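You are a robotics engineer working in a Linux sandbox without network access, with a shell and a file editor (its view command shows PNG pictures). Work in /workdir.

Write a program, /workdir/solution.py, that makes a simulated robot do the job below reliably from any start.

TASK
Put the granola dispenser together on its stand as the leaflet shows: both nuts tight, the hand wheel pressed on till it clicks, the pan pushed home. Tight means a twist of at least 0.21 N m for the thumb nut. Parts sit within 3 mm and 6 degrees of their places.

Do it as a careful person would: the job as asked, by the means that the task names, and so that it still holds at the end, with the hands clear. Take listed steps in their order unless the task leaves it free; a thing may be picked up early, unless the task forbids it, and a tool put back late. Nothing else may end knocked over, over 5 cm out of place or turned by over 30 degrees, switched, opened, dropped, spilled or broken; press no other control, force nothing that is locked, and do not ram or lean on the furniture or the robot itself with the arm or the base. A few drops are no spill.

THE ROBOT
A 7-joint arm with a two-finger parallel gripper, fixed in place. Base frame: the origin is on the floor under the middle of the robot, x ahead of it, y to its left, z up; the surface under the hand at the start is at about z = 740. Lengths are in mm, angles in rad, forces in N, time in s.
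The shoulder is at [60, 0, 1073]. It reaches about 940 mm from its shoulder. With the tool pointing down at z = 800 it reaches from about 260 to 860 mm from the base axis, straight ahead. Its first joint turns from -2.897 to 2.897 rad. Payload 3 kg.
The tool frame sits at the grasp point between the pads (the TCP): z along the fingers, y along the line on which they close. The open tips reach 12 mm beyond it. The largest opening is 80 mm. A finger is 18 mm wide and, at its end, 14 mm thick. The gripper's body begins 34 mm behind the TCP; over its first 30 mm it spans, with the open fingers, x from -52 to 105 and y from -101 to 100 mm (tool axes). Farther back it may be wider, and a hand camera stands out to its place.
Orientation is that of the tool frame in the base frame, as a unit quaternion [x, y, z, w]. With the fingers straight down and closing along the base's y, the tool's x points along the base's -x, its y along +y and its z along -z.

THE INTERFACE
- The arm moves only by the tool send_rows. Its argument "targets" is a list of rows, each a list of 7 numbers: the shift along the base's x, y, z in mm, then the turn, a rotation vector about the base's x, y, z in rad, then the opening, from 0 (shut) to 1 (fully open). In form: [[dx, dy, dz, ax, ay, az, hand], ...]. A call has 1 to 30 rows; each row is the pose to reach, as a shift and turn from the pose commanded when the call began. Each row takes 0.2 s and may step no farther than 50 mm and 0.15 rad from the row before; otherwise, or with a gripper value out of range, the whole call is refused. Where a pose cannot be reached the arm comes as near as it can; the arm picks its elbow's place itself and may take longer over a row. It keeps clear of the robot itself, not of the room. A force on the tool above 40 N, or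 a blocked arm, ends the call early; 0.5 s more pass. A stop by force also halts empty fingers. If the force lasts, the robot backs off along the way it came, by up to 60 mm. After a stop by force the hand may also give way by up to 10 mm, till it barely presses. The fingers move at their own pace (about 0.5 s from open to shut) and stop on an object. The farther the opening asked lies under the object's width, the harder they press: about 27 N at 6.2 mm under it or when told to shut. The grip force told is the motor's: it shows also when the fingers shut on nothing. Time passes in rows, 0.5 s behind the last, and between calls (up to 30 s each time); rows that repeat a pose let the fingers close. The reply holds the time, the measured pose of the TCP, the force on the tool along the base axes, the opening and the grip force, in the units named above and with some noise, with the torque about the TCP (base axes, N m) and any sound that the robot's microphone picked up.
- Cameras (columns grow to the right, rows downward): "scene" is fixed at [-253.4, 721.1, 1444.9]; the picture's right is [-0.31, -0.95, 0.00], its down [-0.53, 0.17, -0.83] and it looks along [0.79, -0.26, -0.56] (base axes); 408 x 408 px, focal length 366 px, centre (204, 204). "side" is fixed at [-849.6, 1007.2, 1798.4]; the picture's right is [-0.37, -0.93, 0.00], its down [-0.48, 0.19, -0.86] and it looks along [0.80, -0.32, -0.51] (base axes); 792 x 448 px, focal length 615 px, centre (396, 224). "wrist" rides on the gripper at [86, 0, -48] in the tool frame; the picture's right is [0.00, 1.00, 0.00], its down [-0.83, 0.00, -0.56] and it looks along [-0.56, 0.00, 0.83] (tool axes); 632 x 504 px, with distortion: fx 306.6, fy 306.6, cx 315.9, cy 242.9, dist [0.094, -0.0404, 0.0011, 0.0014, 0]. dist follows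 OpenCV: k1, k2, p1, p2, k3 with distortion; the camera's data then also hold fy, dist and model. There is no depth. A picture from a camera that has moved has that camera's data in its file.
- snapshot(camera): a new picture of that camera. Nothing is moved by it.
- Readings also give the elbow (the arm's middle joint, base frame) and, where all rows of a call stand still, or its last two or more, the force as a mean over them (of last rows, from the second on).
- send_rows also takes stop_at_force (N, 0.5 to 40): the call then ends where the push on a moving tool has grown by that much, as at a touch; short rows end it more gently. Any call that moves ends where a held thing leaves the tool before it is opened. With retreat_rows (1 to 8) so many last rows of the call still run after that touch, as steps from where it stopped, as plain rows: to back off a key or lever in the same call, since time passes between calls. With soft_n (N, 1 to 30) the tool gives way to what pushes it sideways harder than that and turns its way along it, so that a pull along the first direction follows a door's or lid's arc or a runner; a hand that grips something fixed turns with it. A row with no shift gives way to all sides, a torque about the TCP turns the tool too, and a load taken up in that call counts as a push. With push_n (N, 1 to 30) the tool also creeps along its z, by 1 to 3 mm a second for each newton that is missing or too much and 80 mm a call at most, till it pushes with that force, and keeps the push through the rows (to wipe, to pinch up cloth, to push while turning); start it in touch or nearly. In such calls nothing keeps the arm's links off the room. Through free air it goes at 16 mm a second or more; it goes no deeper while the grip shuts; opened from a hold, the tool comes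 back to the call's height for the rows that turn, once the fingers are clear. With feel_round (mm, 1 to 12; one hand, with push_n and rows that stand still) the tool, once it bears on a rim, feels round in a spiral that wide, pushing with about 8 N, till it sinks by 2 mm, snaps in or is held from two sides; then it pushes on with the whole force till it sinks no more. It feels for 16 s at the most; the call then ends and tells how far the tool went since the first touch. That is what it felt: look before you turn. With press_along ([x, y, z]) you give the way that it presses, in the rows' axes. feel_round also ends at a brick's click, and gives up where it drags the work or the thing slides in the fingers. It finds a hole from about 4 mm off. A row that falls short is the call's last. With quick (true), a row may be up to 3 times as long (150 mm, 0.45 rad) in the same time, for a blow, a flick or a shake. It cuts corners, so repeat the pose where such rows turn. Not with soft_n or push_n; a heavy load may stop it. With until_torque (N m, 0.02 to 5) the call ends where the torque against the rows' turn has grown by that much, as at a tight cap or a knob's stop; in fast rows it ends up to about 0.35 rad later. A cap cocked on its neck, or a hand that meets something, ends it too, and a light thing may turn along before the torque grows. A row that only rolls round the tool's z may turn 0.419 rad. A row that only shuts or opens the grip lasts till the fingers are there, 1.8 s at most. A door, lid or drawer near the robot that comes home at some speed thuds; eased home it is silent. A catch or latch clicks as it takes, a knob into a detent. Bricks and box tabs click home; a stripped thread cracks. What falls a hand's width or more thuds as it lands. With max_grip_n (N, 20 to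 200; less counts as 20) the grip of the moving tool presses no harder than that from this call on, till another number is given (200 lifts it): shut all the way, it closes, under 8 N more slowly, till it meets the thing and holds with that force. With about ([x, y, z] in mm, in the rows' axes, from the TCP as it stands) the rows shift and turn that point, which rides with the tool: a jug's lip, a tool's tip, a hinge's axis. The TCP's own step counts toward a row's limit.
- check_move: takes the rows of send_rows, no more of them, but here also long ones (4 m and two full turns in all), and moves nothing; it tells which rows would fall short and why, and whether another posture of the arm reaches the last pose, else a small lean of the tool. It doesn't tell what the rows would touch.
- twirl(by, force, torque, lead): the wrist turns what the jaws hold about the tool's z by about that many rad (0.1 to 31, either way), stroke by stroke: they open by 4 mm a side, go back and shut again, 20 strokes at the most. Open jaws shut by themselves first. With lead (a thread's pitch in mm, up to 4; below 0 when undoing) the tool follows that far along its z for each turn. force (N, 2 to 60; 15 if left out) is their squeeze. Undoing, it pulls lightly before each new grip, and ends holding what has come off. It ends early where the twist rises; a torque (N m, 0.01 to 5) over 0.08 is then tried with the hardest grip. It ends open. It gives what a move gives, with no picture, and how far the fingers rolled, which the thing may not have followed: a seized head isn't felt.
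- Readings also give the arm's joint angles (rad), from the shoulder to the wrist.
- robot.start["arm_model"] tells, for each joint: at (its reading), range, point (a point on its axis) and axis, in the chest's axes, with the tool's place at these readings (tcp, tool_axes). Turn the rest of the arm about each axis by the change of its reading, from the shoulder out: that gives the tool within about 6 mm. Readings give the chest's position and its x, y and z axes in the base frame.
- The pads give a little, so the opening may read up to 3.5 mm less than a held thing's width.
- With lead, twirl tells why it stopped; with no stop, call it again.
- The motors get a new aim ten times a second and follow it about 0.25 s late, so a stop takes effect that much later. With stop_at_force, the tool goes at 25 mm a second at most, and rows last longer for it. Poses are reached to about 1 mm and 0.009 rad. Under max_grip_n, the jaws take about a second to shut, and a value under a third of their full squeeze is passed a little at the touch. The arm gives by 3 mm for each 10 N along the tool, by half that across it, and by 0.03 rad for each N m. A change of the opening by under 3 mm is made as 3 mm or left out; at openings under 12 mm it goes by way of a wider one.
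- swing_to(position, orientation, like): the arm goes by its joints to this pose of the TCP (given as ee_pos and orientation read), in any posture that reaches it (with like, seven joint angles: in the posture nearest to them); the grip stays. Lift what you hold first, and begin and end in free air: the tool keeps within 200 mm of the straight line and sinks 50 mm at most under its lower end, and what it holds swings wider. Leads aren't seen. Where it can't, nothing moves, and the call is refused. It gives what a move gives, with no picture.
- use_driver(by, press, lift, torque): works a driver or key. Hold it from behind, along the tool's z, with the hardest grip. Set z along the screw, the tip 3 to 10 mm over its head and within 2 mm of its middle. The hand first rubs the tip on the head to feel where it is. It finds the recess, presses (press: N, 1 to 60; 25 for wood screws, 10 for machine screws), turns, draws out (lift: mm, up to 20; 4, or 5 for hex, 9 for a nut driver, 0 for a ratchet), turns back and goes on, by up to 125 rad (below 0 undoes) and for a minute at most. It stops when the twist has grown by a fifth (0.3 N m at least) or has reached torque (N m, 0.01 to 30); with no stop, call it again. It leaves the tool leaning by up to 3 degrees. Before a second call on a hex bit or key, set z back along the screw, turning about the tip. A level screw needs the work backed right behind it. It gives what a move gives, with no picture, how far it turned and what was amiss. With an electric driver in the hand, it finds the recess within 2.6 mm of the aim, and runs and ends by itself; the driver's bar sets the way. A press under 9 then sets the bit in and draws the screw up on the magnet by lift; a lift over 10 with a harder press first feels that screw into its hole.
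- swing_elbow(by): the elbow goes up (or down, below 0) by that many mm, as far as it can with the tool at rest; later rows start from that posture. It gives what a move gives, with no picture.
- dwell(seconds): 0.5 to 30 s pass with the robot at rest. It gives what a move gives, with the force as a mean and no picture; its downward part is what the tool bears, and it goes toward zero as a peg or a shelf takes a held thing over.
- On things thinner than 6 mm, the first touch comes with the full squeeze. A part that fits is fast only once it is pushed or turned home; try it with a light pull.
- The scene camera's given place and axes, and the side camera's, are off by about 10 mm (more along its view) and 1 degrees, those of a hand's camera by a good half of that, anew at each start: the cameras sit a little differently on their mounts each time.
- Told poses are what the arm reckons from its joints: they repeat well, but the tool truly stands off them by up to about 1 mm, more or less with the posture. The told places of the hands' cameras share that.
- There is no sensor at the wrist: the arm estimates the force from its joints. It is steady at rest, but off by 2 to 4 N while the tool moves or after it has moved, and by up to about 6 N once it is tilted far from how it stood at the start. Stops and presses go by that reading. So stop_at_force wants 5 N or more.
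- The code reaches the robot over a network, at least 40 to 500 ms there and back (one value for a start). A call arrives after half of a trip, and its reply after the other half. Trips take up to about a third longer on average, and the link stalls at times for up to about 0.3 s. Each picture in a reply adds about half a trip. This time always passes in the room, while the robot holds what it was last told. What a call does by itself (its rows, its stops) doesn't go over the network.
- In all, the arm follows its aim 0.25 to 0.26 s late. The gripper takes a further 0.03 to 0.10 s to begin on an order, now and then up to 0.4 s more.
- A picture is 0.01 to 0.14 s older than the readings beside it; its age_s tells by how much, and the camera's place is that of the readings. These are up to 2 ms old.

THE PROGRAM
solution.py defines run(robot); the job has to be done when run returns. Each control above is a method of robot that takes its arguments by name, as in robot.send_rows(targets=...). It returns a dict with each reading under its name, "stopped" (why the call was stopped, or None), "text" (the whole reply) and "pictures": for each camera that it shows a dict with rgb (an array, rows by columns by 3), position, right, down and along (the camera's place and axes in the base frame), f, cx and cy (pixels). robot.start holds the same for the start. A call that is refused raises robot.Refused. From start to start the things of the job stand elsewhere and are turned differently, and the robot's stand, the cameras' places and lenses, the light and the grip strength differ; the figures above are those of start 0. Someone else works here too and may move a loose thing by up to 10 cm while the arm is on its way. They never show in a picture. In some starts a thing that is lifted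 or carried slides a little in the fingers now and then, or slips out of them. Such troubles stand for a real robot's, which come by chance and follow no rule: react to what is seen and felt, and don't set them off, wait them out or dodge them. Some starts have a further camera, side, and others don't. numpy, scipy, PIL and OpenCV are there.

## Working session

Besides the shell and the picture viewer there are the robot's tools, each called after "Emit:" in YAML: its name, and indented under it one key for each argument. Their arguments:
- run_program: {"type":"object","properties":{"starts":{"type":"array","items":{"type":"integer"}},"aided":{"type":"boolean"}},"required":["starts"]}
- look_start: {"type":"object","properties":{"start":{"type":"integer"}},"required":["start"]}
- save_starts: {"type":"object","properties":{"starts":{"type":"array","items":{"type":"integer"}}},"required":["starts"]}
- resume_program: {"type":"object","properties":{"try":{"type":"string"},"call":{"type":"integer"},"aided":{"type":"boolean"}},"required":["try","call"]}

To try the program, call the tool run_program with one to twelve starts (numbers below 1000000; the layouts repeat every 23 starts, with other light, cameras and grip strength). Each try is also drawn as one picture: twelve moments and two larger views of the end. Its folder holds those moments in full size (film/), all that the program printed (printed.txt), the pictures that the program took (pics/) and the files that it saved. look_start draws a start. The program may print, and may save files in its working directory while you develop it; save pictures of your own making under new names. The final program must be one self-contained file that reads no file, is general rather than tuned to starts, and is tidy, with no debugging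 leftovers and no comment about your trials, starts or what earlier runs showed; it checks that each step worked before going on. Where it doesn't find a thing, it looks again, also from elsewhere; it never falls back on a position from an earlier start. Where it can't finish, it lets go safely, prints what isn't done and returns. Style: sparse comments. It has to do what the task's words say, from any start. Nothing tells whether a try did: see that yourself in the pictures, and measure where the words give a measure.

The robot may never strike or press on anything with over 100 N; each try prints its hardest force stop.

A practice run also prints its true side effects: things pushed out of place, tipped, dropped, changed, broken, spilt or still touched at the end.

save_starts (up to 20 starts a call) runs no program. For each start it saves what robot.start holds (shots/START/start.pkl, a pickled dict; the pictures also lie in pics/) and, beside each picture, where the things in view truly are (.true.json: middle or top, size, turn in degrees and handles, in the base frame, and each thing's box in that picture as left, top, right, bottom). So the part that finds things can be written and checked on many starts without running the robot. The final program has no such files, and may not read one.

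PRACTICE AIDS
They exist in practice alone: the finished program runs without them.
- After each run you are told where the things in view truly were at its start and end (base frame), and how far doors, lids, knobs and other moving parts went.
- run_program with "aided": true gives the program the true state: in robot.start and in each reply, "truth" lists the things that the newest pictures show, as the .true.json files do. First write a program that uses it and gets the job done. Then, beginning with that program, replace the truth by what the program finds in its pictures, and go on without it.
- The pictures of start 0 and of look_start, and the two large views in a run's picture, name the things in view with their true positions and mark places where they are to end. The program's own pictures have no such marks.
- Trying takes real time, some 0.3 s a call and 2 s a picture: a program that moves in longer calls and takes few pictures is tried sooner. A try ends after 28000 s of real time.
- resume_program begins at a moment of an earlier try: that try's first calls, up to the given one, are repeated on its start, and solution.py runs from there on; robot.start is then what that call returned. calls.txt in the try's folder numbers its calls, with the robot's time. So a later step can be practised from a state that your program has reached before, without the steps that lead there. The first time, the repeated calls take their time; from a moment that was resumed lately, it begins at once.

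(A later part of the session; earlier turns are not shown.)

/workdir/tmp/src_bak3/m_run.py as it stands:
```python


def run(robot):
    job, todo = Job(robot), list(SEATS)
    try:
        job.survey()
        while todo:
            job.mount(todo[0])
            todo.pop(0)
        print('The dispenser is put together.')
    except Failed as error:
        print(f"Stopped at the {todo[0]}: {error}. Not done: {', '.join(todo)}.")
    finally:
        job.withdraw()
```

```bash
cd /workdir; cat src/h_cell.py src/i_grips.py
```

```text
# ---------------------------------------------------------------- the work place

JOINT_WEIGHTS = np.array([1, 1, 1, 1, 0.5, 0.5, 0.2])
ALL_ROUND = ((2.7, -0.5, 290), (1.3, -0.2, 290), (0, 0.25, 300), (-1.4, -0.2, 290))
EASIEST_FIRST = ('paddle', 'tag', 'collar', 'hopper', 'lid', 'cover', 'housing', 'wheel', 'pan', 'left nut',
                 'right nut', 'spout')
SIDES = ((-0.7, 0.1), (0.7, 0.1), (0, 0.3), (1.6, -0.1), (-1.6, -0.1), (0, -0.5), (2.7, -0.4), (0.8, -0.5))


def turns(name):
    """The turns about its axis that leave a part as it was."""
    return [turn(Z * a) for a in np.arange(24 if kind(name) in ROUND else 1) * np.pi / 12]


def grounded(name, pose):
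    """The pose of a part, put on the table if it is all but there."""
    height = lowest(name, pose) - TABLE
    return raised(pose, -height) if height < 1.2 else pose


class Cell:
    """What stands where, and the arm's ways between it."""

    def __init__(self, robot):
        self.arm = Arm(robot)
        self.kin = self.arm.kin
        self.poses, self.mounted, self.clues, self.balked = {}, {}, {}, []
        self.held = self.in_hand = self.table = None

    def things(self, *without):
        poses = {**self.poses, **{name: self.poses['stand'] @ T for name, T in self.mounted.items()}}
        return [(SOLIDS[kind(name)], T) for name, T in poses.items() if name not in without]

    def on_tool(self):
        balls = [HAND, finger_balls(self.arm.opening)]
        if self.held:
            balls.append(placed(self.in_hand, body_balls(SOLIDS[kind(self.held)])))
        return np.vstack(balls)

    def routes(self, start, goal):
        def hub(T, radius, z):
            azimuth = self.kin.azimuth(T[:3, 3])
            return shift(*self.kin.around(azimuth, radius, z) - T[:3, 3]) @ T

        def above(T, z):
            return self.kin.within_reach(raised(T, max(0, z - T[2, 3])))

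        def exits(T):
            return T, raised(T, 60), back(T, 60), shift(*140 * unit(T[:3, 0] * [1, 1, 0])) @ T

        yield []
        top = max(start[2, 3], goal[2, 3])
        for z in (top, top + 40, top + 90, top + 150, top + 230, TABLE + 400):
            yield from ([above(start, z)], [above(goal, z)], [above(start, z), above(goal, z)])
            for a, b in product(exits(start), exits(goal)):
                yield [a, hub(a, 500, max(z, TABLE + 180)), hub(b, 500, max(z, TABLE + 180)), b]
                yield [a, above(a, z), above(b, z), b]

    def wander(self, first, last, leg):
        """The stops of a free way, found by growing random legs from both ends till they meet."""
        random, ways = np.random.default_rng(0), ([[first]], [[last]])
        for side in 300 * (0, 1):
            way = ways[side][random.integers(len(ways[side]))]
            T = shift(*random.normal(40 * Z, 70)) @ self.kin.forward(way[-1])[0] @ turn(random.normal(0, 0.2, 3))
            q = self.kin.solve(self.kin.within_reach(T))
            if q is not None and leg(tuple(way[-1]), tuple(q)):
                ways[side].append(way + [q])
                other = min(ways[1 - side], key=lambda w: np.abs((w[-1] - q) * JOINT_WEIGHTS).max())
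                if leg(tuple(q), tuple(other[-1])):
                    return (way + [q] + other[::-1])[::-1 if side else 1]
        return [None]

    def plan(self, goal, margin, thorough=False):
        """Joint angles along a way that keeps the margin, or near its ends what room there is; None if none does."""
        start, on_tool, things = self.arm.aim, self.on_tool(), self.things()
        first, last = self.kin.solve(start), self.kin.solve(goal)
        if first is None or abs(first[6] - self.arm.joints[6]) > 2:
            first = self.kin.solve(start, self.arm.joints)
        if last is None:
            return None
        first = self.arm.joints if first is None else first
        ends = [(self.kin.forward(q)[0], clearance(self.kin.balls(q, on_tool), things)) for q in (first, last)]
        if ends[1][1] < 0:
            return None

        def is_clear(q):
            T = self.kin.forward(q)[0]
            need = min(margin, *(room - 2 + 0.15 * gap(T, end)[0] for end, room in ends))
            return clearance(self.kin.balls(q, on_tool), things, margin + 1) >= need

        @cache
        def leg(a, b):
            path = list(np.linspace(a, b, int(np.abs(np.subtract(b, a) * JOINT_WEIGHTS).max() / 0.03) + 2)[1:])
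            return path if all(map(is_clear, path[::-5] + path)) else None

        routes = ([first, *(self.kin.solve(T) for T in vias if T is not start and T is not goal), last]
                  for vias in self.routes(start, goal))
        for stops in [self.wander(first, last, leg)] if thorough else routes:
            if all(q is not None for q in stops):
                legs = list(zip(map(tuple, stops), map(tuple, stops[1:])))
                if all(leg(a, b) for a, b in legs):
                    return [q for a, b in legs for q in leg(a, b)]
        return None

    def strayed(self, joints):
        return np.abs(self.arm.joints - joints).max()

    def settle(self, joints):
        """Swings the arm back into its planned posture, if the hand stays near and clear of everything on the way."""
        way = np.linspace(self.arm.joints, joints, 13)
        room = [clearance(self.kin.balls(q, self.on_tool()), self.things()) for q in way]
        if gap(self.kin.forward(way[6])[0], self.arm.pose)[0] < 100 and min(room) > min(25, room[0], room[-1]) - 3:
            self.arm.take_posture(joints)

    def follow(self, goal):
        """Goes to a pose by a way that keeps clear of everything known; gives the posture planned for it."""
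        path = self.plan(goal, 30) or self.plan(goal, 14) or self.plan(goal, 6) or self.plan(goal, 8, True)
        if not path:
            raise Failed('no free way')
        if self.strayed(path[0]) > 1.2:
            self.settle(path[0])
        poses = [self.arm.aim] + [self.kin.forward(q)[0] for q in path[:-1]] + [goal]
        self.move(paced(poses, 30 if self.held else 40, 0.12))
        if self.strayed(path[-1]) > 0.4:
            self.settle(path[-1])
        return path[-1]

    def refuge(self):
        """A tool pose well above and before the work."""
        azimuth = self.kin.azimuth(self.arm.aim[:3, 3])
        return tool(self.kin.around(azimuth, 380, TABLE + 400), azimuth)

    def travel(self, goal):
        """As follow; an arm that ends far from its posture changes it where there is room, and comes again."""
        if self.strayed(self.follow(goal)) > 1.2:
            self.arm.take_posture(self.follow(self.refuge()))
            self.follow(goal)

    def move(self, poses):
        if not self.arm.send(poses):
            raise Failed(f"the arm was stopped ({self.arm.reply['stopped'] or 'out of reach'})")

    def line(self, T, step=20.0):
        self.move(paced([self.arm.aim, T], step, min(0.1, step / 80)))

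    def viewpoint(self, point, swing, tilt, distance):
        """The tool pose that aims the camera at a point."""
        T = tool(np.zeros(3), self.kin.azimuth(point) + swing, tilt)
        return self.kin.within_reach(shift(*point - apply(T @ self.arm.mount, Z * distance)) @ T)

    def look_from(self, T):
        self.travel(T)
        return self.arm.snapshot()

    def look_at(self, point, distance, ways, count, *without):
        """Pictures of a point from the first few ways (swing, tilt) that leave room and show it."""
        views = []
        for way, farther in product(ways, (0, 50, 100)):
            T = self.viewpoint(point, *way, distance + farther)
            joints, (axis, eye) = self.kin.solve(T), (T @ self.arm.mount)[:3, 2:].T
            if joints is None or unit(point - eye) @ axis < 0.9 or any(gap(T, view.tool)[1] < 0.1 for view in views):
                continue
            free = cast(self.things(*without), eye, unit(point - eye)[None])[0][0] > np.linalg.norm(point - eye) - 35
            if free and clearance(self.kin.balls(joints, self.on_tool()), self.things()) > 25 and self.plan(T, 14):
                views.append(self.look_from(T))
            if len(views) == count:
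                break
        return views

    def overview(self, azimuth, radius=500):
        poses = (tool(self.kin.around(a, radius, TABLE + 370), a) for a in azimuth + np.array([-0.42, 0, 0.42]))
        return [self.look_from(T) for T in poses if self.plan(T, 6)]

    def find_stand(self, views):
        self.table = Tabletop(views)
        for view in views[1:] + views[:1]:
            ahead = self.kin.azimuth(view.tool[:3, 3])
            rests = [turn(Z * (ahead - np.pi / 2 + yaw)) for yaw in np.arange(-0.8, 0.81, 0.08)]
            places = spots('stand', [view], [], self.table, self.kin.around(ahead, 700, 0), 280, 4)
            pose, mark = seek('stand', [view], [], self.table, places, rests)
            if mark > 0.5:
                self.poses['stand'] = pose
                return True
        return False

    def remount(self, mount, views):
        self.arm.mount = mount
        for view in views:
            view.place_camera(view.tool @ mount)

    def calibrate(self, views):
        """Fits the stand together with the hand camera's mount; gives the share of edges in the worst view."""
        solids, stand, rows, shifts = SOLIDS['stand'], self.poses['stand'], [np.eye(5) * 0.1], [np.zeros(5)]
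        for view in views:
            guess = rough_poses(solids, view, [], self.table, stand[:3, 3], 27, [turn(Z * yaw_of(stand))])[0]
            pose, share = fit(solids, guess, [view], ON_TABLE, step=5)
            ray = pose[:3, 3] + 60 * Z - view.camera[:3, 3]
            along_ray = np.c_[np.eye(2), -ray[:2] / ray[2]]
            rows.append(share ** 2 * np.c_[np.eye(2), -along_ray @ view.tool[:3, :3]])
            shifts.append(share ** 2 * (pose - stand)[:2, 3])
        error = np.linalg.lstsq(np.vstack(rows), np.concatenate(shifts), rcond=None)[0]
        self.remount(shift(*error[2:]) @ self.arm.mount, views)
        stand = fit(solids, level(*stand[:2, 3] + error[:2], TABLE, yaw_of(stand)), views, ON_TABLE * [1, 1, 0.05, 1, 1, 1],
                    reaches=(12, 9, 6, 4, 3, 2, 2), play=np.array([6, 6, 6, 0.012, 0.012, 0.012]))[0]
        self.remount(inv(views[0].tool) @ views[0].camera, views)
        self.poses['stand'] = stand
        return [fit(solids, stand, [view], FIXED / 100, reaches=[2])[1] for view in views]

    def measure_stand(self, views):
        """Looks at the stand from all round, to know its place and the camera's mount to a fraction of a mm."""
        self.poses['leaflet'] = seek_leaflet(views, self.poses['stand'], self.table)
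        centre = apply(self.poses['stand'], Z * 90)
        poses = (self.viewpoint(centre, *way) for way in ALL_ROUND)
        close = [self.look_from(T) for T in poses if self.plan(T, 6)]
        if len(close) < 3 or not any(min(self.calibrate(views + close)[len(views):]) > 0.6 for _ in range(3)):
            return False
        self.poses['leaflet'] = seek_leaflet(views + close, self.poses['stand'], self.table)
        return True

    def survey(self):
        """Finds the stand and the parts, beginning where the scene camera looks."""
        scene = self.arm.robot.start['pictures']['scene']
        eye, along = np.array(scene['position']), np.array(scene['along'])
        first = self.kin.azimuth(eye + along * (TABLE - eye[2]) / along[2])
        for azimuth in first + np.array([0, 0.15, -0.15, -0.8, 0.8]):
            self.arm.mount = self.arm.told_mount
            views = self.overview(azimuth)
            if views and self.find_stand(views) and self.measure_stand(views):
                break
        else:
            raise Failed('the stand was not found')
        centre = self.poses['stand'][:3, 3]
        for name in 2 * EASIEST_FIRST:
            if name not in self.poses:
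                self.search(name, views, centre, 520)
        for name in EASIEST_FIRST:
            if name not in self.poses:
                with suppress(Failed):
                    self.relocate(name)

    def holder(self, name):
        """The block that a part stands in, if any."""
        block = HOLDERS.get(name)
        return block if block in self.poses and gap(self.poses[name], self.poses[block])[0] < 8 else None

    def record(self, name, pose):
        """Notes a pose; of several that look alike, the one with its x level or along the stand's."""
        if kind(name) in ROUND and abs(pose[2, 2]) < 0.995:
            pose = pose @ turn(Z * np.arctan2(-pose[2, 0], pose[2, 1]))
        elif REPEATS.get(name) == 2 and pose[:3, 0] @ self.poses['stand'][:3, 0] < 0:
            pose = pose @ turn(Z * np.pi)
        self.poses[name] = grounded(name, pose)

    def forget(self, name):
        if name in self.poses:
            self.clues[name] = [self.poses.pop(name)]

    def search(self, name, views, centre, radius, fallen=False, ruled_out=(), least=0.58):
        """Notes where a loose part is, on the table round a centre or else on the stand; False if it isn't seen."""
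        holder = None if fallen else HOLDERS.get(name)
        what = holder or kind(name)
        others = [*self.things(name, holder), *ruled_out]
        if radius:
            places = spots(what, views, others, self.table, centre, radius, 12)
        else:
            places = ledges(what, views, others, self.poses['stand'])
        pose, mark = seek(what, views, others, self.table, places, rests_of(what, fallen))
        if mark < least:
            return False
        self.record(holder or name, pose)
        if holder:
            self.poses[name] = raised(self.poses[holder], PERCH[name])
        return True

    def study(self, name, centre, guesses):
        """Looks at a part from two sides and near by; gives its pose, near one of the guesses, and a mark."""
        views = self.look_at(centre, 150 + 3 * MARKS[kind(name)][2], SIDES, 2, name)
        if not views:
            return guesses[0], 0.0
        solids, others = SOLIDS[kind(name)], self.things(name)
        pose, mark = seek_closely(kind(name), views, others, self.table, guesses)
        hidden = 1 - exposed(solids, pose, views, others) / (exposed(solids, pose, views, []) + 1)
        doubt = 0.15 * (len(views) < 2) + max(0, hidden - 0.4) * (name not in self.mounted)
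        if name in ('tag', 'paddle'):
            pose = top_up(pose, views) if name == 'tag' else shaft_out(pose, views, others, self.table)
        return pose, mark - doubt

    def inspect(self, name, rough):
        """Looks closely at where a loose part seems to lie; gives its pose and a mark."""
        centre = apply(rough, middle(name))
        foot = shift(*centre[:2], max(TABLE, lowest(name, rough) - 8))
        return self.study(name, centre, [foot @ T for T in rests_of(kind(name), True)])

    def lookouts(self, name):
        """Pictures to search, with a centre and a radius: where the part was, the whole table, and the stand."""
        for way, pose in product(((0, -0.2), (0.7, 0.0)), self.clues.get(name, [])):
            spot = np.r_[pose[:2, 3], TABLE]
            yield self.look_at(spot, 400, [way, (0, -0.6)], 1), spot, 190
        stand = self.poses['stand'][:3, 3]
        yield self.overview(self.kin.azimuth(stand) + 0.1), stand, 650
        for *way, distance in ALL_ROUND[::-1]:
            views = self.look_at(stand + 70 * Z, distance + 40, [way], 1, 'stand', *self.mounted)
            yield views, stand, 0
            yield views, stand, 260
        for swing, radius in ((-0.25, 380), (0.3, 580)):
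            yield self.overview(self.kin.azimuth(stand) + swing, radius), stand, 650

    def sightings(self, name):
        """Rough poses at which a part may be: its last one, then plain finds, then faint ones."""
        if len(self.clues.get(name, [])) == 1:
            yield self.clues[name][0]
        pictures, ruled_out = tee(self.lookouts(name)), []
        for least, lookouts in zip((0.6, 0.38), pictures):
            for views, centre, radius in lookouts:
                for fallen in (False, True, True)[:3 if views else 0]:
                    if self.search(name, views, centre, radius, fallen, ruled_out, least):
                        pose = self.poses.pop(name)
                        yield pose
                        box = Box(*[both(0.8 * MARKS[kind(name)][2] + 5)] * 3, 'table')
                        ruled_out.append(([box], shift(*apply(pose, middle(name)))))
                    elif fallen:
                        break

    def relocate(self, name):
        """Looks for a part till it is seen beyond doubt, or else takes the best of the doubtful finds."""
        self.forget(name)
        best, best_mark = None, 0.62
        for rough in self.sightings(name):
            pose, mark = self.inspect(name, rough)
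            if mark > best_mark:
                best, best_mark = pose, mark
            if mark > 0.705:
                break
        if best is None:
            raise Lost('it was not found')
        self.record(name, best)


# ---------------------------------------------------------------- grips and seats

class Grip:
    """A tool pose in a part's frame, the part's width there, and the pose and opening with which to come."""

    def __init__(self, pose, width, opening, cost):
        self.pose = self.entry = pose
        self.width, self.opening, self.cost = width, min(opening, 80), cost

    def askew(self, vector, cost):
        """The same grip entered askew: the part turns into it as the fingers shut."""
        grip = Grip(self.pose, self.width, self.opening, self.cost + cost)
        grip.entry = shift(*self.pose[:3, 3]) @ turn(vector) @ shift(*-self.pose[:3, 3]) @ self.pose
        return grip


def pinches(point, headings, tilts, width, floor, cost=0.0):
    """Grips at each heading and tilt, raised so that the fingers' corners stay above the floor."""
    grips = []
    for heading, tilt, room in product(headings, np.radians(tilts), (8, 4)):
        z = max(point[2], floor + 12 * np.cos(tilt) + 8.7 * abs(np.sin(tilt)))
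        grips.append(Grip(tool((*point[:2], z), heading, tilt), width, width + 2 * room,
                          cost + 2.3 * abs(tilt) + (8 - room) / 4))
    return grips


LENGTHWISE, CROSSWISE = (0, np.pi), (np.pi / 2, -np.pi / 2)
SLIGHT, STEEP = (0, 10, -10, 20, -20), (0, 10, 20, 25, 30, 35, -10, -20, -30, -35, -40, -45, -50, -55)

GRIPS = {
    'spout': pinches((0, 0, 40), [0], SLIGHT, 48, 28.5),
    'housing': pinches((0, 0, 29), LENGTHWISE, SLIGHT, 58, 2),
    'paddle': pinches((0, 0, 44), CROSSWISE, SLIGHT, 25.6, 31) + pinches((0, 0, 42), LENGTHWISE, [0], 47.4, 30, 1),
    'cover': pinches((0, 0, 28), LENGTHWISE, SLIGHT, 58, 2),
    'nut': pinches((0, 0, 15), [0], [0], 28, 2),
    'wheel': pinches((0, 0, 18), [0], (-40, -45), 36.6, 2.5),
    'collar': pinches((0, 0, 26), [0], SLIGHT, 57, 15),
    'hopper': pinches((0, 51, 96), [0], STEEP, 4, 0) + pinches((0, -51, 96), [0], STEEP, 4, 0),
    'lid': pinches((0, 0, 28), [0], STEEP, 21.8, 16.5),
    'tag': pinches((-16, 0, 37), [0], (5, 10, 15, 20, 30), 4, 20)
    + pinches((-16, 0, 37), [np.pi], (-10, -20, -30, -40), 4, 20),
    'pan': pinches((0, -64, 0), [np.pi / 2], (15, 20), 26, 2),
}
GRIPS['tag'] += [grip.askew(X * a, 30 * a) for grip in GRIPS['tag'][::2] for a in np.radians((5, 10, 16, 22, 27))]

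# Holds by which a thing that can't be taken where it stands is slid over the table.
DRAWS = {name: pinches((0, 0, z), headings, STEEP, width, 2.5) for name, z, headings, width in (
    ('spout', 18, [0], 37), ('housing', 18, LENGTHWISE, 58), ('cover', 16, LENGTHWISE, 58), ('nut', 14, [0], 28),
    ('wheel', 17, [0], 36.6), ('collar', 20, [0], 57), ('paddle', 24, CROSSWISE, 46.4))}
DRAWS['lid'] = GRIPS['lid']
DRAWS['pan'] = [grip for y, width in ((-58.5, 22), (48.8, 2.5))
                for grip in pinches((0, y, 0), LENGTHWISE, STEEP, width, 3.5)]
DRAWS['block'] = pinches((0, 0, 14), CROSSWISE, STEEP + (5, 15, -15), 70, 2)[::2]
DRAWS['block'] += [grip.askew(Z * 0.17, 1.5) for grip in DRAWS['block']]

# Where a part that lies badly may be pinched: point, the axis along which the fingers shut, and width.
WAISTS = {name: [((0, y, z), X, width)] for name, y, z, width in (
    ('spout', 0, 36, 48), ('nut', 0, 15, 28.4), ('wheel', 0, 18, 36.6), ('collar', 0, 21, 57), ('tag', 0, 33, 50),
    ('hopper', 0, 2, 38.8), ('paddle', 0, 21, 46.4), ('pan', -62, 8, 26), ('lid', 0, 28, 21.8), ('cover', 0, 28, 58))}
WAISTS['spout'] += [((0, 0, 20), Z, 40)]
WAISTS['collar'] += [((0, 0, 11.5), Z, 23)]
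WAISTS['paddle'] += [((0, 0, 42), Y, 47.4), ((0, -42, 21), X, 12)]
WAISTS['pan'] += [((0, -60, 8), Z, 12.3)]
WAISTS['tag'] += [((0, 0, 7), X, 50), ((0, 0, 20), X, 50)]
WAISTS['cover'] += [((0, 0, 20), Y, 58)]
WAISTS['housing'] = [((0, 0, 22), Y, 58)]
for k in (-1, 1):
    WAISTS['tag'] += [((k * 16, 0, 20), Z, 40), ((k * 18, 0, 32), Y, 4), ((k * 18, 0, 8), Y, 4)]
    WAISTS['cover'] += [((0, k * 12, 20), X, 58.6), ((0, k * 18, 15), X, 58.6), ((0, k * 20, 20), Z, 40),
                        ((k * 50, 0, 3.8), Z, 7.6), ((k * 50, 0, 3.8), Y, 19.8)]
    WAISTS['housing'] += [((0, k * 20, z), X, 58.8) for z in (12, 22, 32)]
    WAISTS['housing'] += [((18, k * 22, 22), Z, 44), ((k * 64, 0, 22), Y, 20.6), ((k * 64, 0, 22), Z, 44)]

# How far tipped, in degrees, it may be let go: it then settles upright, on its side or on its head.
RELEASES = dict.fromkeys(WAISTS, (0, 7, 14, 90, 100, 180)) | {
    'tag': (0, 90, 140), 'pan': (0, 15, 30, 45, 60, 180), 'lid': (0, 15, 30), 'paddle': (0, 7, 14)}

# The way of the fingertips that lift the upturned lid by its rim and tip it over: ahead of its middle, and up.
FLIP = [(-64.3, 16.5)] + [(44 - 98 * np.cos(a), 2 + 98 * np.sin(a)) for a in np.radians(range(26, 117, 10))]

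AXLE = 152.0
SEATS = {
    'spout': shift(z=87.3), 'housing': shift(z=115), 'paddle': shift(z=AXLE - PADDLE_AXIS),
    'cover': shift(z=159), 'left nut': shift(-STUD_X, 0, 167.2), 'right nut': shift(STUD_X, 0, 167.2),
    'wheel': shift(0, -35, AXLE) @ turn(X * np.pi / 2), 'collar': shift(z=185.3), 'hopper': shift(z=188),
    'lid': shift(z=292.2), 'pan': shift(0, 2, 8.3), 'tag': shift(SLOT_X, SLOT_Y, 12),
}

# Where each part is first put: the pan is set between its rails and slid home from there.
SLIDE = 38.0
FIRST = {**SEATS, 'pan': shift(y=-SLIDE) @ SEATS['pan']}

# How far from its seat a part begins to go in.
ENTRY = {'spout': 27, 'housing': 68, 'paddle': 28, 'cover': 24, 'nut': 16, 'wheel': 17, 'collar': 14, 'hopper': 21,
         'lid': 8, 'pan': 6.5, 'tag': 11.5}

# How high a part that is hard to see in the fingers may seem to stand, for each time that it was pressed home.
ROUGHLY_SEEN = {'hopper': 4.5, 'tag': 3.5}

# The force with which a part that sits tight is pressed home.
PUSH = {'wheel': 30, 'collar': 28, 'hopper': 15, 'lid': 25, 'tag': 15}
```

```bash
cd /workdir; cat src/j_plan.py src/k_hand.py
```

```text
# ---------------------------------------------------------------- choosing grips

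class Planner(Cell):
    def pose_cost(self, T, opening, things, way=None):
        """How awkward a tool pose is, with the last stretch of its way in; inf if it can't be taken."""
        q = self.kin.solve(T) if clearance(placed(T, HAND), []) > 2.5 else None
        if q is None:
            return np.inf
        body, tips, fingers = 20, 3, finger_balls(opening)
        for distance in (0, 12, 30, 64):
            at = back(T, distance) if way is None else shift(*way * distance) @ T
            joints = self.kin.solve(at, q)
            if joints is None:
                return np.inf
            body = clearance(self.kin.balls(joints, HAND), things, body)
            tips = clearance(placed(at, fingers), things, tips)
            if body < 2.5 or tips < 0.5:
                return np.inf
        stretch = max(0, self.kin.stretch(T) - 690) / 16
        stop = max(0, 0.3 - min((q - self.kin.low).min(), (self.kin.high - q).min())) * 8
        balked = sum(d < 12 and a < 0.15 for d, a in (gap(T, other) for other in self.balked))
        return 12 / body + (3 - tips) * 0.5 + stretch ** 2 + stop + 0.15 * abs(q[6]) + 4 * balked

    def best_turn(self, name, pose, grip_pose, opening, things, way=None):
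        """The cheapest of a part's equal poses for this grip, with its cost."""
        things = things + [(SOLIDS[kind(name)], pose)]
        options = [pose @ T for T in turns(name)]
        costs = [self.pose_cost(T @ grip_pose, opening, things, way) for T in options]
        return min(costs), options[int(np.argmin(costs))]

    def choose_grip(self, name, pose, target, things, limit=np.inf):
        """The cost of the grip that serves best both at the part's pose and at its target, and that grip."""
        best = limit, None, None
        for grip in sorted(GRIPS[kind(name)], key=lambda g: g.cost):
            if grip.cost + 1.2 > best[0]:
                break
            cost, turned = self.best_turn(name, pose, grip.entry, grip.opening, things)
            if cost + grip.cost < best[0]:
                cost += self.best_turn(name, target, grip.pose, grip.width + 8, self.things(name), target[:3, 2])[0]
                if cost + grip.cost < best[0]:
                    best = cost + grip.cost, grip, turned
        return best

    def choose_draw(self, name, target):
        """A hold on a part or its block, and a slide over the table after which the part can be taken."""
        mover = self.holder(name) or name
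        start, things = self.poses[mover], self.things(name, mover)
        holds = []
        for grip in DRAWS.get(kind(mover), []):
            cost, pose = self.best_turn(mover, start, grip.entry, grip.opening, self.things(mover))
            holds.append((cost + grip.cost, grip, pose))
        holds = sorted((hold for hold in holds if hold[0] < np.inf), key=lambda hold: hold[0])[:4]
        body = body_balls(SOUGHT.get(mover, SOLIDS[kind(mover)]))
        inward, best = self.kin.azimuth(start[:3, 3]) + np.pi, (np.inf, None, None, None)
        lengths, spins = ((40, 25), (0, 0.2, 0.4)) if mover != name else ((70, 110, 150, 35), (0, 0.5, -0.5))
        for spin, swerve, length in product(spins, (0, -0.5, 0.5, -1, 1), lengths):
            way = length * np.array([np.cos(inward + swerve), np.sin(inward + swerve), 0])
            slides = [shift(*start[:3, 3] + k * way) @ turn(Z * k * spin) @ shift(*-start[:3, 3])
                      for k in np.linspace(0, 1, 7)[1:]]
            if any(clearance(placed(T @ start, body), things, 5, 0) < 4 for T in slides):
                continue
            for cost, grip, pose in holds:
                ends = pose @ grip.entry, slides[-1] @ pose @ grip.pose
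                cost = max(cost, *(grip.cost + self.pose_cost(blend(*ends, k), grip.opening, things)
                                   for k in (0.33, 0.67, 1)))
                if cost < best[0]:
                    rest = things + [(SOLIDS[mover], slides[-1] @ start)] if mover != name else things
                    cost += self.choose_grip(name, slides[-1] @ self.poses[name], target, rest, best[0] - cost)[0]
                    if cost < best[0] - 0.3:
                        best = cost, grip, pose, slides[-1]
                    break
        return best

    def free_spots(self, name):
        """The roomiest places on the table that are within easy reach."""
        ahead, things, found = self.kin.azimuth(self.poses['stand'][:3, 3]), self.things(name), []
        for swing, radius in product(np.arange(-1, 1.01, 0.1), range(420, 740, 40)):
            spot = self.kin.around(ahead + swing, radius, TABLE)
            if self.table.margin(spot) > 75:
                found.append((clearance(np.r_[spot + 15 * Z, 0][None], things, 130, 0) - abs(radius - 580) / 6, spot))
        return [spot for _, spot in sorted(found, key=lambda f: -f[0])[:3]]

    def choose_rest(self, name, grip_pose, opening, tips, spots, limit=np.inf):
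        """The cost of setting a held part down, tipped as little as can be, and the pose in which to let it go."""
        best, things = (limit, None), self.things(name)
        for tip in sorted({k * np.radians(tip) for tip in tips for k in (1, -1)}, key=abs):
            rest = lying(name, tip)
            lift = max(0, *(room - clearance(placed(rest @ grip_pose, balls), [], floor=0)
                            for balls, room in ((HAND, 4), (finger_balls(opening), 1))))
            if lift > (1 if name == 'tag' and not tip else 7):
                continue
            for spot, yaw in product(spots, np.arange(18) * np.pi / 9):
                pose = level(*spot + lift * Z, self.kin.azimuth(spot) + yaw) @ rest
                # A part that stays tipped is best taken again with its top towards the robot.
                cost = 14 * abs(tip) + 0.4 * lift + (abs(tip) > 1.2) * 2 * (1 + np.sin(yaw) * np.sign(tip))
                if cost + 1 < best[0]:
                    cost += self.pose_cost(pose @ grip_pose, opening, things)
                    best = min(best, (cost, pose), key=lambda option: option[0])
        return best

    def choose_righting(self, name):
        """A grip on a part that lies badly, and a free place where that grip leaves it nearer to upright."""
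        pose, spots, best, holds = self.poses[name], self.free_spots(name), (np.inf, None, None, None), []
        for point, axis, width in WAISTS[kind(name)]:
            at, across = apply(pose, point), pose[:3, :3] @ axis
            frame = level(*at, np.arctan2(across[1], across[0])) @ turn(Y * -np.arcsin(np.clip(across[2], -1, 1)))
            grips = pinches(np.zeros(3), CROSSWISE, STEEP, width, lowest(name, pose) + 1 - at[2])
            for grip in grips if abs(across[2]) < 0.6 else ():
                grip.pose = grip.entry = inv(pose) @ frame @ grip.pose
                cost, turned = self.best_turn(name, pose, grip.pose, grip.opening, self.things(name))
                holds.append((cost + grip.cost + np.linalg.norm(point - middle(name)) / 30, grip, turned))
        for cost, grip, turned in sorted(holds, key=lambda hold: hold[0]):
            if cost < best[0]:
                tips = RELEASES[kind(name)]
                more, target = self.choose_rest(name, grip.pose, grip.width + 9, tips, spots, best[0] - cost)
                if target is not None:
                    best = cost + more, grip, turned, target
        return best

    def choose_flip(self, name):
        """The tool poses that tip the upturned lid over to where there is room for it."""
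        things, body, best = self.things(name), body_balls(SOLIDS[name]), (np.inf, None)
        for heading in np.arange(24) * np.pi / 12:
            frame = level(*apply(self.poses[name], middle(name))[:2], TABLE, heading)
            poses, landing = [frame @ tool((s, 0, z), np.pi, -np.pi / 4) for s, z in FLIP], apply(frame, 130 * X)
            room = min(clearance(placed(frame @ shift(x=s), body), things, 30, 0) for s in (65, 130))
            if self.table.margin(landing) > 80:
                cost = max(self.pose_cost(T, 16, things) for T in poses[::3]) - room / 3
                cost += np.linalg.norm(landing - self.kin.shoulder) / 100
                best = min(best, (cost, poses), key=lambda option: option[0])
        return best[1]


# ---------------------------------------------------------------- picking and placing

class Handler(Planner):
    def confirm(self, name, view):
        """Refits a loose part in a close view; False if it isn't where it was."""
        holder = self.holder(name)
        for what in (holder, name) if holder else (name,):
            guess = raised(self.poses[holder], PERCH[name]) if holder and what == name else self.poses[what]
            pose, mark = judge(SOUGHT.get(what, SOLIDS[kind(what)]), guess, [view], self.things(name, holder),
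                               self.table, reaches=(12, 8, 5, 3, 2), step=2.0)
            if mark < 0.42:
                return False
            if name == 'paddle':
                pose = shaft_out(pose, [view], self.things(name), self.table)
            self.poses[what] = grounded(what, pose)
        return True

    def grasp(self, name, mover, grip, turned):
        """Looks at a thing once more and shuts the fingers on it; False if it wasn't there to be held."""
        arm, turning = self.arm, inv(self.poses[mover]) @ turned
        arm.set_opening(grip.opening)
        self.balked.append(turned @ grip.entry)
        view = self.look_from(back(turned @ grip.entry, 60))
        if not self.confirm(name, view):
            self.forget(name)
            return False
        T = self.poses[mover] @ turning @ grip.entry
        distance, angle = gap(T, turned @ grip.entry)
        if distance > 8 or angle > 1 or self.pose_cost(T, grip.opening - 1, self.things()) == np.inf:
            return False
        self.line(back(T, 55), 10)
        if arm.line(back(T, 30), 5, stop_at_force=8):
            arm.line(T, 2.5, stop_at_force=7)
        if gap(arm.pose, T)[0] < 2.5:
            arm.set_opening(0)
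            if -4.5 < arm.opening - grip.width < 3 and arm.opening > 0.3:
                self.balked.pop()
                return True
            arm.set_opening(grip.opening)
        arm.line(back(arm.pose, 60))
        self.forget(name)
        return False

    def draw(self, name, grip, turned, slide):
        """Slides a part, or the block that it stands in, to where the part can be taken."""
        mover = self.holder(name) or name
        if self.grasp(name, mover, grip, turned):
            start = self.arm.aim
            self.arm.line(raised(slide @ turned @ grip.pose, 0.7), 8)
            for what in {name, mover}:
                self.poses[what] = self.arm.pose @ inv(start @ inv(grip.entry) @ grip.pose) @ self.poses[what]
            self.arm.set_opening(grip.opening)
            self.line(back(self.arm.aim, 60))

    def lift(self, name, grip, turned):
        """Grips a part and lifts it clear; False if it wasn't there to be held."""
        if not self.grasp(name, name, grip, turned):
            return False
        self.held, self.in_hand, self.grip = name, inv(grip.pose), grip
        self.forget(name)
        self.line(raised(self.arm.aim, 14), 4)
        self.line(raised(self.arm.aim, max(45, ENTRY[kind(name)])), 15)
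        return True

    def set_down(self, target):
        name = self.held
        self.travel(raised(target @ inv(self.in_hand), 35))
        self.sight()
        self.line(raised(target @ inv(self.in_hand), 8), 6)
        self.arm.line(target @ inv(self.in_hand), 1, stop_at_force=6)
        self.poses[name] = target
        self.let_go()
        self.relocate(name)

    def flip(self, name):
        poses = self.choose_flip(name)
        if not poses:
            self.forget(name)
            raise Failed('there is no room to turn it over')
        self.arm.set_opening(16)
        self.travel(back(poses[0], 60))
        self.line(back(poses[0], 20), 8)
        self.arm.line(poses[0], 2.5, stop_at_force=7)
        self.arm.send(paced([self.arm.aim] + poses[1:], 4, 0.1), stop_at_force=10)
        del self.poses[name]
        self.line(back(self.arm.aim, 40))
        self.poses[name] = shift(*poses[-1][:2, 3], TABLE)
        self.relocate(name)

    def put_aside(self):
        name = self.held
        target = self.choose_rest(name, inv(self.in_hand), self.grip.width + 9, range(0, 181, 10), self.free_spots(name))[1]
        if target is None:
            raise Failed('there is no place to set it down')
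        self.set_down(target)

    def pick(self, name):
        """Takes a part with a grip that suits its place; if need be it is first stood up or drawn nearer."""
        target = self.poses['stand'] @ FIRST[name]
        for _ in range(10):
            if name not in self.poses:
                self.relocate(name)
            if name == 'lid' and self.poses[name][2, 2] < -0.8:
                self.flip(name)
                continue
            cost, grip, turned = self.choose_grip(name, self.poses[name], target, self.things(name))
            upright = self.poses[name][2, 2] > 0.9
            if cost > 6 and upright:
                other, *draw = self.choose_draw(name, target)
                if other < cost:
                    self.draw(name, *draw)
                    continue
            if cost > (30 if upright else 8):
                other, *righting, rest = self.choose_righting(name)
                if other < 2 * cost:
                    if self.lift(name, *righting):
                        self.set_down(rest)
                    continue
            if grip is None:
                self.forget(name)
                raise Failed('no grip within reach')
            if self.lift(name, grip, turned):
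                return
        raise Failed('it could not be gripped')

    def assembly(self, without=None):
        return sum((moved(SOLIDS[kind(name)], T) for name, T in self.mounted.items() if name != without),
                   SOLIDS['stand'])

    def sight(self):
        """Measures, in one picture, how the part lies in the fingers and where the stand is."""
        view = self.arm.snapshot()
        solids = SOLIDS[kind(self.held)]
        if self.held == 'tag' and self.grip.width < 10:
            self.in_hand = seek_edge_on(view, self.table, self.in_hand)
        else:
            self.in_hand = seek_in_hand(solids, view, self.things(), self.table, self.in_hand)[0]
        others = [(solids, view.tool @ self.in_hand)] + self.things('stand', *self.mounted)
        stand, share = fit(self.assembly(), self.poses['stand'], [view], FIXED, others, (5, 3, 2), 2.0)
        if share > 0.4:
            self.poses['stand'] = stand

    def tool_at(self, seat, height=0.0):
        """The tool pose that holds the part this high over its seat."""
        return self.poses['stand'] @ seat @ shift(z=height) @ inv(self.in_hand)

    def height_over(self, seat):
        return (inv(self.poses['stand'] @ seat) @ self.arm.pose @ self.in_hand)[2, 3]

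    def turned_seat(self, seat):
        """The seat, turned as suits the held part best."""
        stand = self.poses['stand']
        cost, pose = self.best_turn(self.held, stand @ seat, inv(self.in_hand), self.grip.width + 8, self.things(),
                                    (stand @ seat)[:3, 2])
        if cost == np.inf:
            raise Failed('its place is out of reach')
        return inv(stand) @ pose

    def bring(self, seat, height):
        """Carries the part to this height over its seat and lines it up."""
        self.travel(self.tool_at(seat, height + 25))
        self.sight()
        self.line(self.tool_at(seat, height), 8)
        self.sight()

    def lower(self, seat, entry, force=6):
        """Lowers the part into its seat, slowly where it may touch; gives the height at which it stopped."""
        self.line(self.tool_at(seat, entry + 3), 3)
        before, height = np.inf, entry + 3
        while height > 0.8 and before - height > 1:
            heights = [height]
            while heights[-1] > -3:
                heights.append(heights[-1] - (1.2 if heights[-1] > entry - 5 or heights[-1] < 6 else 2.5))
            self.arm.send([self.tool_at(seat, h) for h in heights[1:]], stop_at_force=force)
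            before, height = height, self.height_over(seat)
        return height

    def feel(self, seat):
        """Feels round for the way in, and goes on there; gives the height reached."""
        way = -(self.poses['stand'] @ seat)[:3, 2]
        self.arm.send([self.arm.aim] * 2, push_n=7, feel_round=3, press_along=way.tolist())
        self.arm.aim = self.arm.pose
        return self.height_over(seat)

    def press(self, seat, force):
        """Pushes the part on into its seat, then eases off."""
        heights = np.arange(self.height_over(seat) - 0.5, -12, -0.8)
        self.arm.send([self.tool_at(seat, h) for h in heights], stop_at_force=force)
        height = self.height_over(seat)
        self.arm.line(self.tool_at(seat, height + 0.8), 2)
        return height

    def insert(self, seat, enough):
        """Takes the held part into its seat till it stands no higher than is enough; gives that height."""
        entry = ENTRY[kind(self.held)]
        self.bring(seat, entry + 8)
        for attempt in range(1, 6):
            height = self.lower(seat, entry)
            if height > (entry - 3 if kind(self.held) in PUSH else enough):
                height = self.feel(seat)
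            if enough < height < entry - 3 and kind(self.held) in PUSH:
                height = self.press(seat, PUSH[kind(self.held)])
                enough = max(enough, min(attempt * ROUGHLY_SEEN.get(self.held, 0), entry - 3))
            if height < enough:
                return height
            self.line(self.tool_at(seat, entry + 6), 6)
            self.sight()
        raise Failed('it does not go in')

    def let_go(self):
        self.held = None
        self.arm.set_opening(self.grip.width + 9)
        self.line(back(self.arm.aim, 12), 5)
        self.line(back(self.arm.aim, 40))

    def measure(self, name, spread=SEATED):
        """Where a mounted part is seen on the stand, and the share of its edges found."""
        view, seat, solids = self.arm.snapshot(), self.mounted[name], SOLIDS[kind(name)]
        rest = self.assembly(name)
        stand, share = fit(rest, self.poses['stand'], [view], FIXED, [(solids, self.poses['stand'] @ seat)],
                           (5, 3, 2), 2.0)
        stand = stand if share > 0.4 else self.poses['stand']
        pose, share = fit(solids, stand @ seat, [view], spread, [(rest, stand)], (10, 6, 4, 3, 2), 1.5)
        if name == 'paddle':
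            pose = shaft_out(pose, [view], [(rest, stand)], self.table)
        return inv(stand) @ pose, share
```

```bash
cd /workdir; cat src/l_job.py src/m_run.py; cat tmp/dev.py tmp/run1.py
```

```text
# ---------------------------------------------------------------- the steps of the leaflet

PITCH, SWEEP, NUT_GAP, TIGHT = 1.25, 0.85, 36, 0.4
ON_STUD = np.array([0.3, 0.3, 3, 0.002, 0.002, 0.002])


def sits(name, pose):
    """Whether a pose in the stand's frame is the part's place. Turns about its own axle don't count."""
    seat = SEATS[name]
    _, along, up = np.sum(pose[:3, :3] * seat[:3, :3], 0)
    cosines = [up] if kind(name) in ROUND else [along] if name == 'paddle' else [abs(along), up]
    return np.linalg.norm(apply(pose - seat, middle(name))) < 2.5 and min(cosines) > np.cos(np.radians(5))


class Job(Handler):
    def put(self, name):
        if name not in self.mounted:
            self.pick(name)
            seat = self.turned_seat(FIRST[name])
            self.insert(seat, 2.0)
            self.mounted[name] = seat
            self.let_go()

    def shove(self, touch, way, travel, force):
        """Pushes with the shut fingers from the pose at which they touch; gives how far they got."""
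        arm = self.arm

        def along(distance):
            return self.poses['stand'] @ shift(*way * distance) @ touch

        self.travel(back(along(-12), 30))
        arm.set_opening(0)
        self.line(along(-12), 8)
        for limit, step in ((10, 2.5), (force, 1)):
            arm.line(along(travel + 10), step, stop_at_force=limit)
        self.line(shift(*self.poses['stand'][:3, :3] @ way * -2) @ arm.pose, 2)
        reached = (inv(self.poses['stand']) @ arm.pose - touch)[:3, 3] @ way + 2
        self.line(along(reached - 12), 5)
        self.line(back(arm.aim, 40))
        arm.set_opening(60)
        return reached

    def press_on(self, name):
        self.arm.clicked = False
        if name not in self.mounted:
            self.pick(name)
            seat = self.turned_seat(SEATS[name])
            self.arm.clicked = False
            self.insert(seat, 3.0)
            if not self.arm.clicked:
                self.press(seat, PUSH[name])
            self.mounted[name] = seat
            self.let_go()
        if not self.arm.clicked:
            self.shove(tool((0, -75, AXLE + 3), np.pi / 2, 0.75), Y, 0, 34)

    def slide_in(self, name):
        self.put(name)
        self.shove(tool((0, -118.8, 25), np.pi / 2, 0.44), Y, SLIDE, 22)
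        self.mounted[name] = SEATS[name]

    def tighten(self, idle):
        """One slow stroke; True if the nut stopped it, and then took the twist over the idle reading."""
        arm = self.arm
        arm.set_opening(0)
        if arm.send([arm.aim @ turn(Z * a) for a in np.linspace(0, 1.35, 28)[1:]], until_torque=0.28):
            return False
        for _ in range(7):
            arm.send([arm.aim @ turn(Z * 0.045)])
            if arm.twist - idle > TIGHT:
                return True
        return False

    def screw_on(self, name):
        arm, grip = self.arm, GRIPS['nut'][0]
        seat = min((SEATS[name] @ turn(Z * a) for a in (0, np.pi)), key=lambda T: max(
            self.pose_cost(self.poses['stand'] @ T @ turn(Z * a) @ grip.pose, NUT_GAP, self.things(name))
            for a in (-SWEEP, 0, SWEEP)))
        if name in self.mounted:
            height = (inv(seat) @ self.mounted[name])[2, 3]
            arm.set_opening(grip.opening)
            self.travel(self.poses['stand'] @ seat @ shift(z=height + 35) @ grip.pose)
            self.line(back(arm.aim, -35), 5)
        else:
            self.pick(name)
            height = self.insert(seat @ turn(Z * SWEEP), 11)
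        self.held, self.grip, self.in_hand = None, grip, inv(grip.pose)

        def open_and_turn_to(angle):
            now = yaw_of(inv(self.poses['stand'] @ seat) @ arm.pose @ self.in_hand)
            arm.roll(NUT_GAP, self.tool_at(seat @ turn(Z * now), height), now - angle)

        tight, idle = False, []
        for stroke in range(45):
            self.mounted[name] = seat @ shift(z=height)
            open_and_turn_to(SWEEP)
            if stroke % 5 == 0:
                pose, share = self.measure(name, ON_STUD)
                if share > 0.55:
                    height = max(0, (inv(seat) @ pose)[2, 3])
            if height > 0.9:
                arm.roll(0, arm.aim, 2 * SWEEP, until_torque=0.5)
                idle.append(arm.twist)
            elif tight := self.tighten(np.median(idle or [0])):
                break
            height = max(0, height - PITCH * SWEEP / np.pi)
        open_and_turn_to(0)
        self.let_go()
        if not tight:
            raise Failed('it does not get tight')

    def check(self, name):
        """Whether the part is seen in its place. If it isn't, notes where it is instead."""
        pose, share = self.measure(name)
        if share < 0.55 or not sits(name, pose):
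            stand, seat = self.poses['stand'], self.mounted[name]
            leans = [0 * X] + [turn(Z * a)[:3, 0] * 0.2 for a in np.arange(8) * np.pi / 4]
            guesses = [stand @ seat @ shift(z=height) @ turn(lean)
                       for height in np.arange(-4, ENTRY[kind(name)] + 4, 12) for lean in leans]
            pose, mark = self.study(name, apply(stand @ seat, middle(name)), guesses)
            pose = inv(stand) @ pose
            if mark < 0.3 or not sits(name, pose):
                off = inv(seat) @ pose
                if mark > 0.3 and kind(name) in ('nut', 'wheel', 'pan') and off[2, 2] > 0.98 and abs(off[0, 3]) < 4:
                    self.mounted[name] = seat @ shift(z=off[2, 3])
                else:
                    del self.mounted[name]
                    self.poses[name] = stand @ pose
                    if mark < 0.45:
                        self.forget(name)
                return False
        return True

    def recover(self, error):
        """Gets the hand empty and free after a step that failed."""
        name = self.held
        if name and isinstance(error, Slipped):
            self.held, pose = None, self.arm.pose @ self.in_hand
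            self.clues[name].append(pose)
            if gap(pose, self.poses['stand'] @ FIRST[name])[0] < ENTRY[kind(name)] + 40:
                self.mounted[name] = FIRST[name]
                self.let_go()
                self.check(name)
        elif name:
            self.put_aside()
        elif clearance(placed(self.arm.pose, self.on_tool()), self.things()) < 25:
            self.arm.set_opening(max(self.arm.opening + 9, 36))
            self.arm.line(back(self.arm.pose, 40), 8, stop_at_force=10)

    def mount(self, name):
        step = {'nut': self.screw_on, 'wheel': self.press_on, 'pan': self.slide_in}.get(kind(name), self.put)
        trouble, self.balked = None, []
        for _ in range(12):
            try:
                if trouble:
                    self.recover(trouble)
                step(name)
                if self.check(name):
                    return
                trouble = None
            except Failed as error:
                if isinstance(error, Lost) and isinstance(trouble, Lost):
                    break
                trouble = error
        raise trouble or Failed('it does not sit right')

    def fallen(self):
        """Looks at the loose top of the dispenser once more; gives the parts that are no longer on it."""
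        gone = []
        for name in ('lid', 'hopper', 'collar'):
            seat = self.poses['stand'] @ self.mounted[name]
            pose, mark = self.study(name, apply(seat, middle(name)), [seat])
            if mark > 0.3 and gap(pose, seat)[0] < 6:
                break
            del self.mounted[name]
            gone.insert(0, name)
        return gone

    def withdraw(self):
        """Sets down what is still held, and takes the hand up and away from the work."""
        arm = self.arm
        if self.held:
            with suppress(Failed):
                self.put_aside()
        if self.held:
            arm.line(raised(arm.aim, TABLE - arm.aim[2, 3]), 4, stop_at_force=6)
            self.let_go()
        try:
            self.follow(self.refuge())
        except Failed:
            arm.line(back(arm.pose, 60), 8, stop_at_force=10)


def run(robot):
    job, todo = Job(robot), list(SEATS)
    try:
        job.survey()
        for _ in range(2):
            while todo:
                job.mount(todo[0])
                todo.pop(0)
            todo = job.fallen()
            if not todo:
                break
    except Failed as error:
        print(f'Stopped: {error}.')
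    finally:
        job.withdraw()
        print(f"Not done: {', '.join(todo)}." if todo else 'The dispenser is put together.')


# ======== development hooks
import pickle as _pk, traceback as _tb
_log=open('log.txt','w',buffering=1)
def L(*a): print(*a,file=_log)
_rec0=Job.recover
def _rec(s,e): L('NOTE recover',repr(e),s.held);_rec0(s,e)
Job.recover=_rec
_J=[None];_n=[0,0]
def _six(T): return ' '.join(f'{v:.1f}' for v in T[:3,3])+' / '+' '.join(f'{v:.1f}' for v in np.degrees(rotvec(T)))
class _Rob:
    def __init__(s,r): s._r=r;s.start=r.start;s.Refused=r.Refused
    def __getattr__(s,k):
        f=getattr(s._r,k)
        def g(**kw):
            _n[0]+=1
            r=f(**kw)
            if k=='snapshot': _n[1]+=1;_J[0].truth=r.get('truth');return r
            t=[l for l in r['text'].split('\n') if not l.startswith(('time','ee_pos','orientation','contact_force','wrist_torque','opening','finger_force','joint','elbow','chest','mean force','stops so far'))]
            o={a:b for a,b in kw.items() if a not in('targets','position','orientation','like','press_along')}
            L(f"  #{_n[0]} {k[:5]}{len(kw.get('targets',[])) or ''} {o or ''} t{r['time']:.0f} p{r['ee_pos']} F{np.round(r['contact_force'],1).tolist()} T{r['wrist_torque']} o{r['opening']} g{r['finger_force']}",' '.join(t).replace('the force on the tool changed by as much as was asked','FORCE').replace("; the commanded pose now lies on the row's line, as far along as the tool got",'').replace('; the commanded pose is now the measured one','')[:330])
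            return r
        return g
_fit0=fit;_quiet=[0];_shots=[]
def _note(solids,guess,P,q,v,others):
    n=next((n for n,s in {**SOLIDS,**{a+'+':b for a,b in SOUGHT.items()}}.items() if s is solids),'asm')
    L(f'    fit{len(_shots)} {n} q{q:.2f} d {_six(inv(guess)@P)}')
    _,uv,_=outline(solids,P,v,v.camera,others,2)
    if not hasattr(v,'num'):
        v.num=len(_shots);_pk.dump({a:b for a,b in v.__dict__.items() if a not in('image','fingers','edge_maps','maps')},open(f'v{v.num:03d}.pkl','wb'))
    _shots.append((n,v.num,guess,P,q,uv));_pk.dump(_shots,open('fits.pkl','wb'))
def fit(solids,guess,views,spread,others=(),*a,**k):
    P,q=_fit0(solids,guess,views,spread,others,*a,**k)
    if not _quiet[0]: _note(solids,guess,P,q,views[-1],others)
    return P,q
_cal0=Cell.calibrate
def _cal(s,v):
    _quiet[0]+=1;q=_cal0(s,v);_quiet[0]-=1
    L('calibrate',np.round(q,2),_six(s.poses['stand']),'mount',_six(inv(s.arm.told_mount)@s.arm.mount));return q
Cell.calibrate=_cal
_seek0=seek
def seek(*a,**k):
    _quiet[0]+=1
    P,m=_seek0(*a,**k);_quiet[0]-=1
    L(f'    seek {a[0]} {m:.2f}',None if P is None else _six(P));return P,m
_sc0=seek_closely
def seek_closely(name,views,others,table,poses):
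    _quiet[0]+=1;P,m=_sc0(name,views,others,table,poses);_quiet[0]-=1
    for v in views: _note(SOLIDS[name],poses[0],P,m,v,others)
    return P,m
_sih=seek_in_hand
def seek_in_hand(solids,view,others,table,H):
    _quiet[0]+=1;G,q=_sih(solids,view,others,table,H);_quiet[0]-=1
    _note(solids,view.tool@H,view.tool@G,q,view,others);return G,q
def _wrap(cls,name,show=None):
    f=getattr(cls,name)
    def g(self,*a,**k):
        L(name,*[x for x in a if isinstance(x,(str,int,float))])
        try: r=f(self,*a,**k)
        except Exception as e: L(name,'RAISED',repr(e));raise
        if show: L(name,'->',show(self,r,a))
        return r
    setattr(cls,name,g)
_tl=lambda g:g and f't{np.degrees(np.arcsin(-g.pose[2,0])):.0f}/a{np.degrees(gap(g.pose,g.entry)[1]):.0f} w{g.width}'
_wrap(Handler,"pick");_wrap(Job,"shove",lambda s,r,a:r);_wrap(Job,"tighten",lambda s,r,a:r);_wrap(Job,"screw_on");_wrap(Handler,"insert");_wrap(Cell,"travel") if 0 else 0;_wrap(Cell,'relocate');_wrap(Handler,'set_down');_wrap(Job,'check',lambda s,r,a:r);_wrap(Job,'recover');_wrap(Cell,'study',lambda s,r,a:(round(r[1],2),'tip',round(float(np.degrees(np.arccos(r[0][2,2])))),_six(r[0])))
_wrap(Planner,'choose_righting',lambda s,r,a:(round(r[0],1),_tl(r[1]),r[3] is not None and _six(r[3])));_wrap(Handler,'grasp',lambda s,r,a:(r,_tl(a[2])))
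_wrap(Handler,'choose_draw',lambda s,r,a:(round(r[0],1),_tl(r[1])))
_wrap(Handler,'lower',lambda s,r,a:(r,_six(inv(s.poses['stand']@a[0])@s.arm.pose@s.in_hand)))
_wrap(Handler,'sight',lambda s,r,a:'in hand '+_six(s.grip.pose@s.in_hand)+' stand '+_six(s.poses['stand']))
_wrap(Handler,'measure',lambda s,r,a:(round(r[1],2),_six(inv(s.mounted[a[0]])@r[0])))
_wrap(Handler,'feel',lambda s,r,a:(r,_six(inv(s.poses['stand']@a[0])@s.arm.pose@s.in_hand)))
_wrap(Handler,'press',lambda s,r,a:r)
def _save(j,tag):
    L('STATE',tag,'call',_n[0])
    _pk.dump(dict(pose=j.arm.pose,poses=j.poses,mounted=j.mounted,table=j.table.__dict__,mount=j.arm.mount,told=j.arm.told_mount,grip=j.arm.grip,kin=j.kin.__dict__),open(f'state_{tag}.pkl','wb'))
def _load(cls,robot,path,loose=False):
    d=_pk.load(open(path,'rb'))
    j=cls.__new__(cls);a=j.arm=Arm.__new__(Arm);a.robot=robot;a.clicked=False
    a.kin=j.kin=Kinematics.__new__(Kinematics);a.kin.__dict__=d['kin'];a.grip=d['grip'];a.mount=d['mount'];a.told_mount=d['told']
    j.poses,j.mounted=d['poses'],d['mounted'];j.held=j.in_hand=None;j.clues={};j.balked=[]
    j.table=Tabletop.__new__(Tabletop);j.table.__dict__=d['table']
    _J[0]=j;a.note(robot.dwell(seconds=0.5));L('RESUME off by',gap(a.pose,d['pose']));assert loose or gap(a.pose,d['pose'])[0]<8
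    return j

_tp0=Arm.take_posture
def _tp(a,q):
    L('POSTURE now',np.round(a.joints,2).tolist(),'want',np.round(q,2).tolist());_tp0(a,q);L('POSTURE got',np.round(a.joints,2).tolist())
Arm.take_posture=_tp

def run(robot):
    j=_J[0]=Job(_Rob(robot))
    try:
        j.survey();_save(j,'survey')
        for n in SEATS: j.mount(n);_save(j,n.replace(' ',''))
        print('done',j.fallen())
    except Exception as e: L(_tb.format_exc());print('failed',list(j.mounted)[-1:],repr(e))
    j.withdraw()
```

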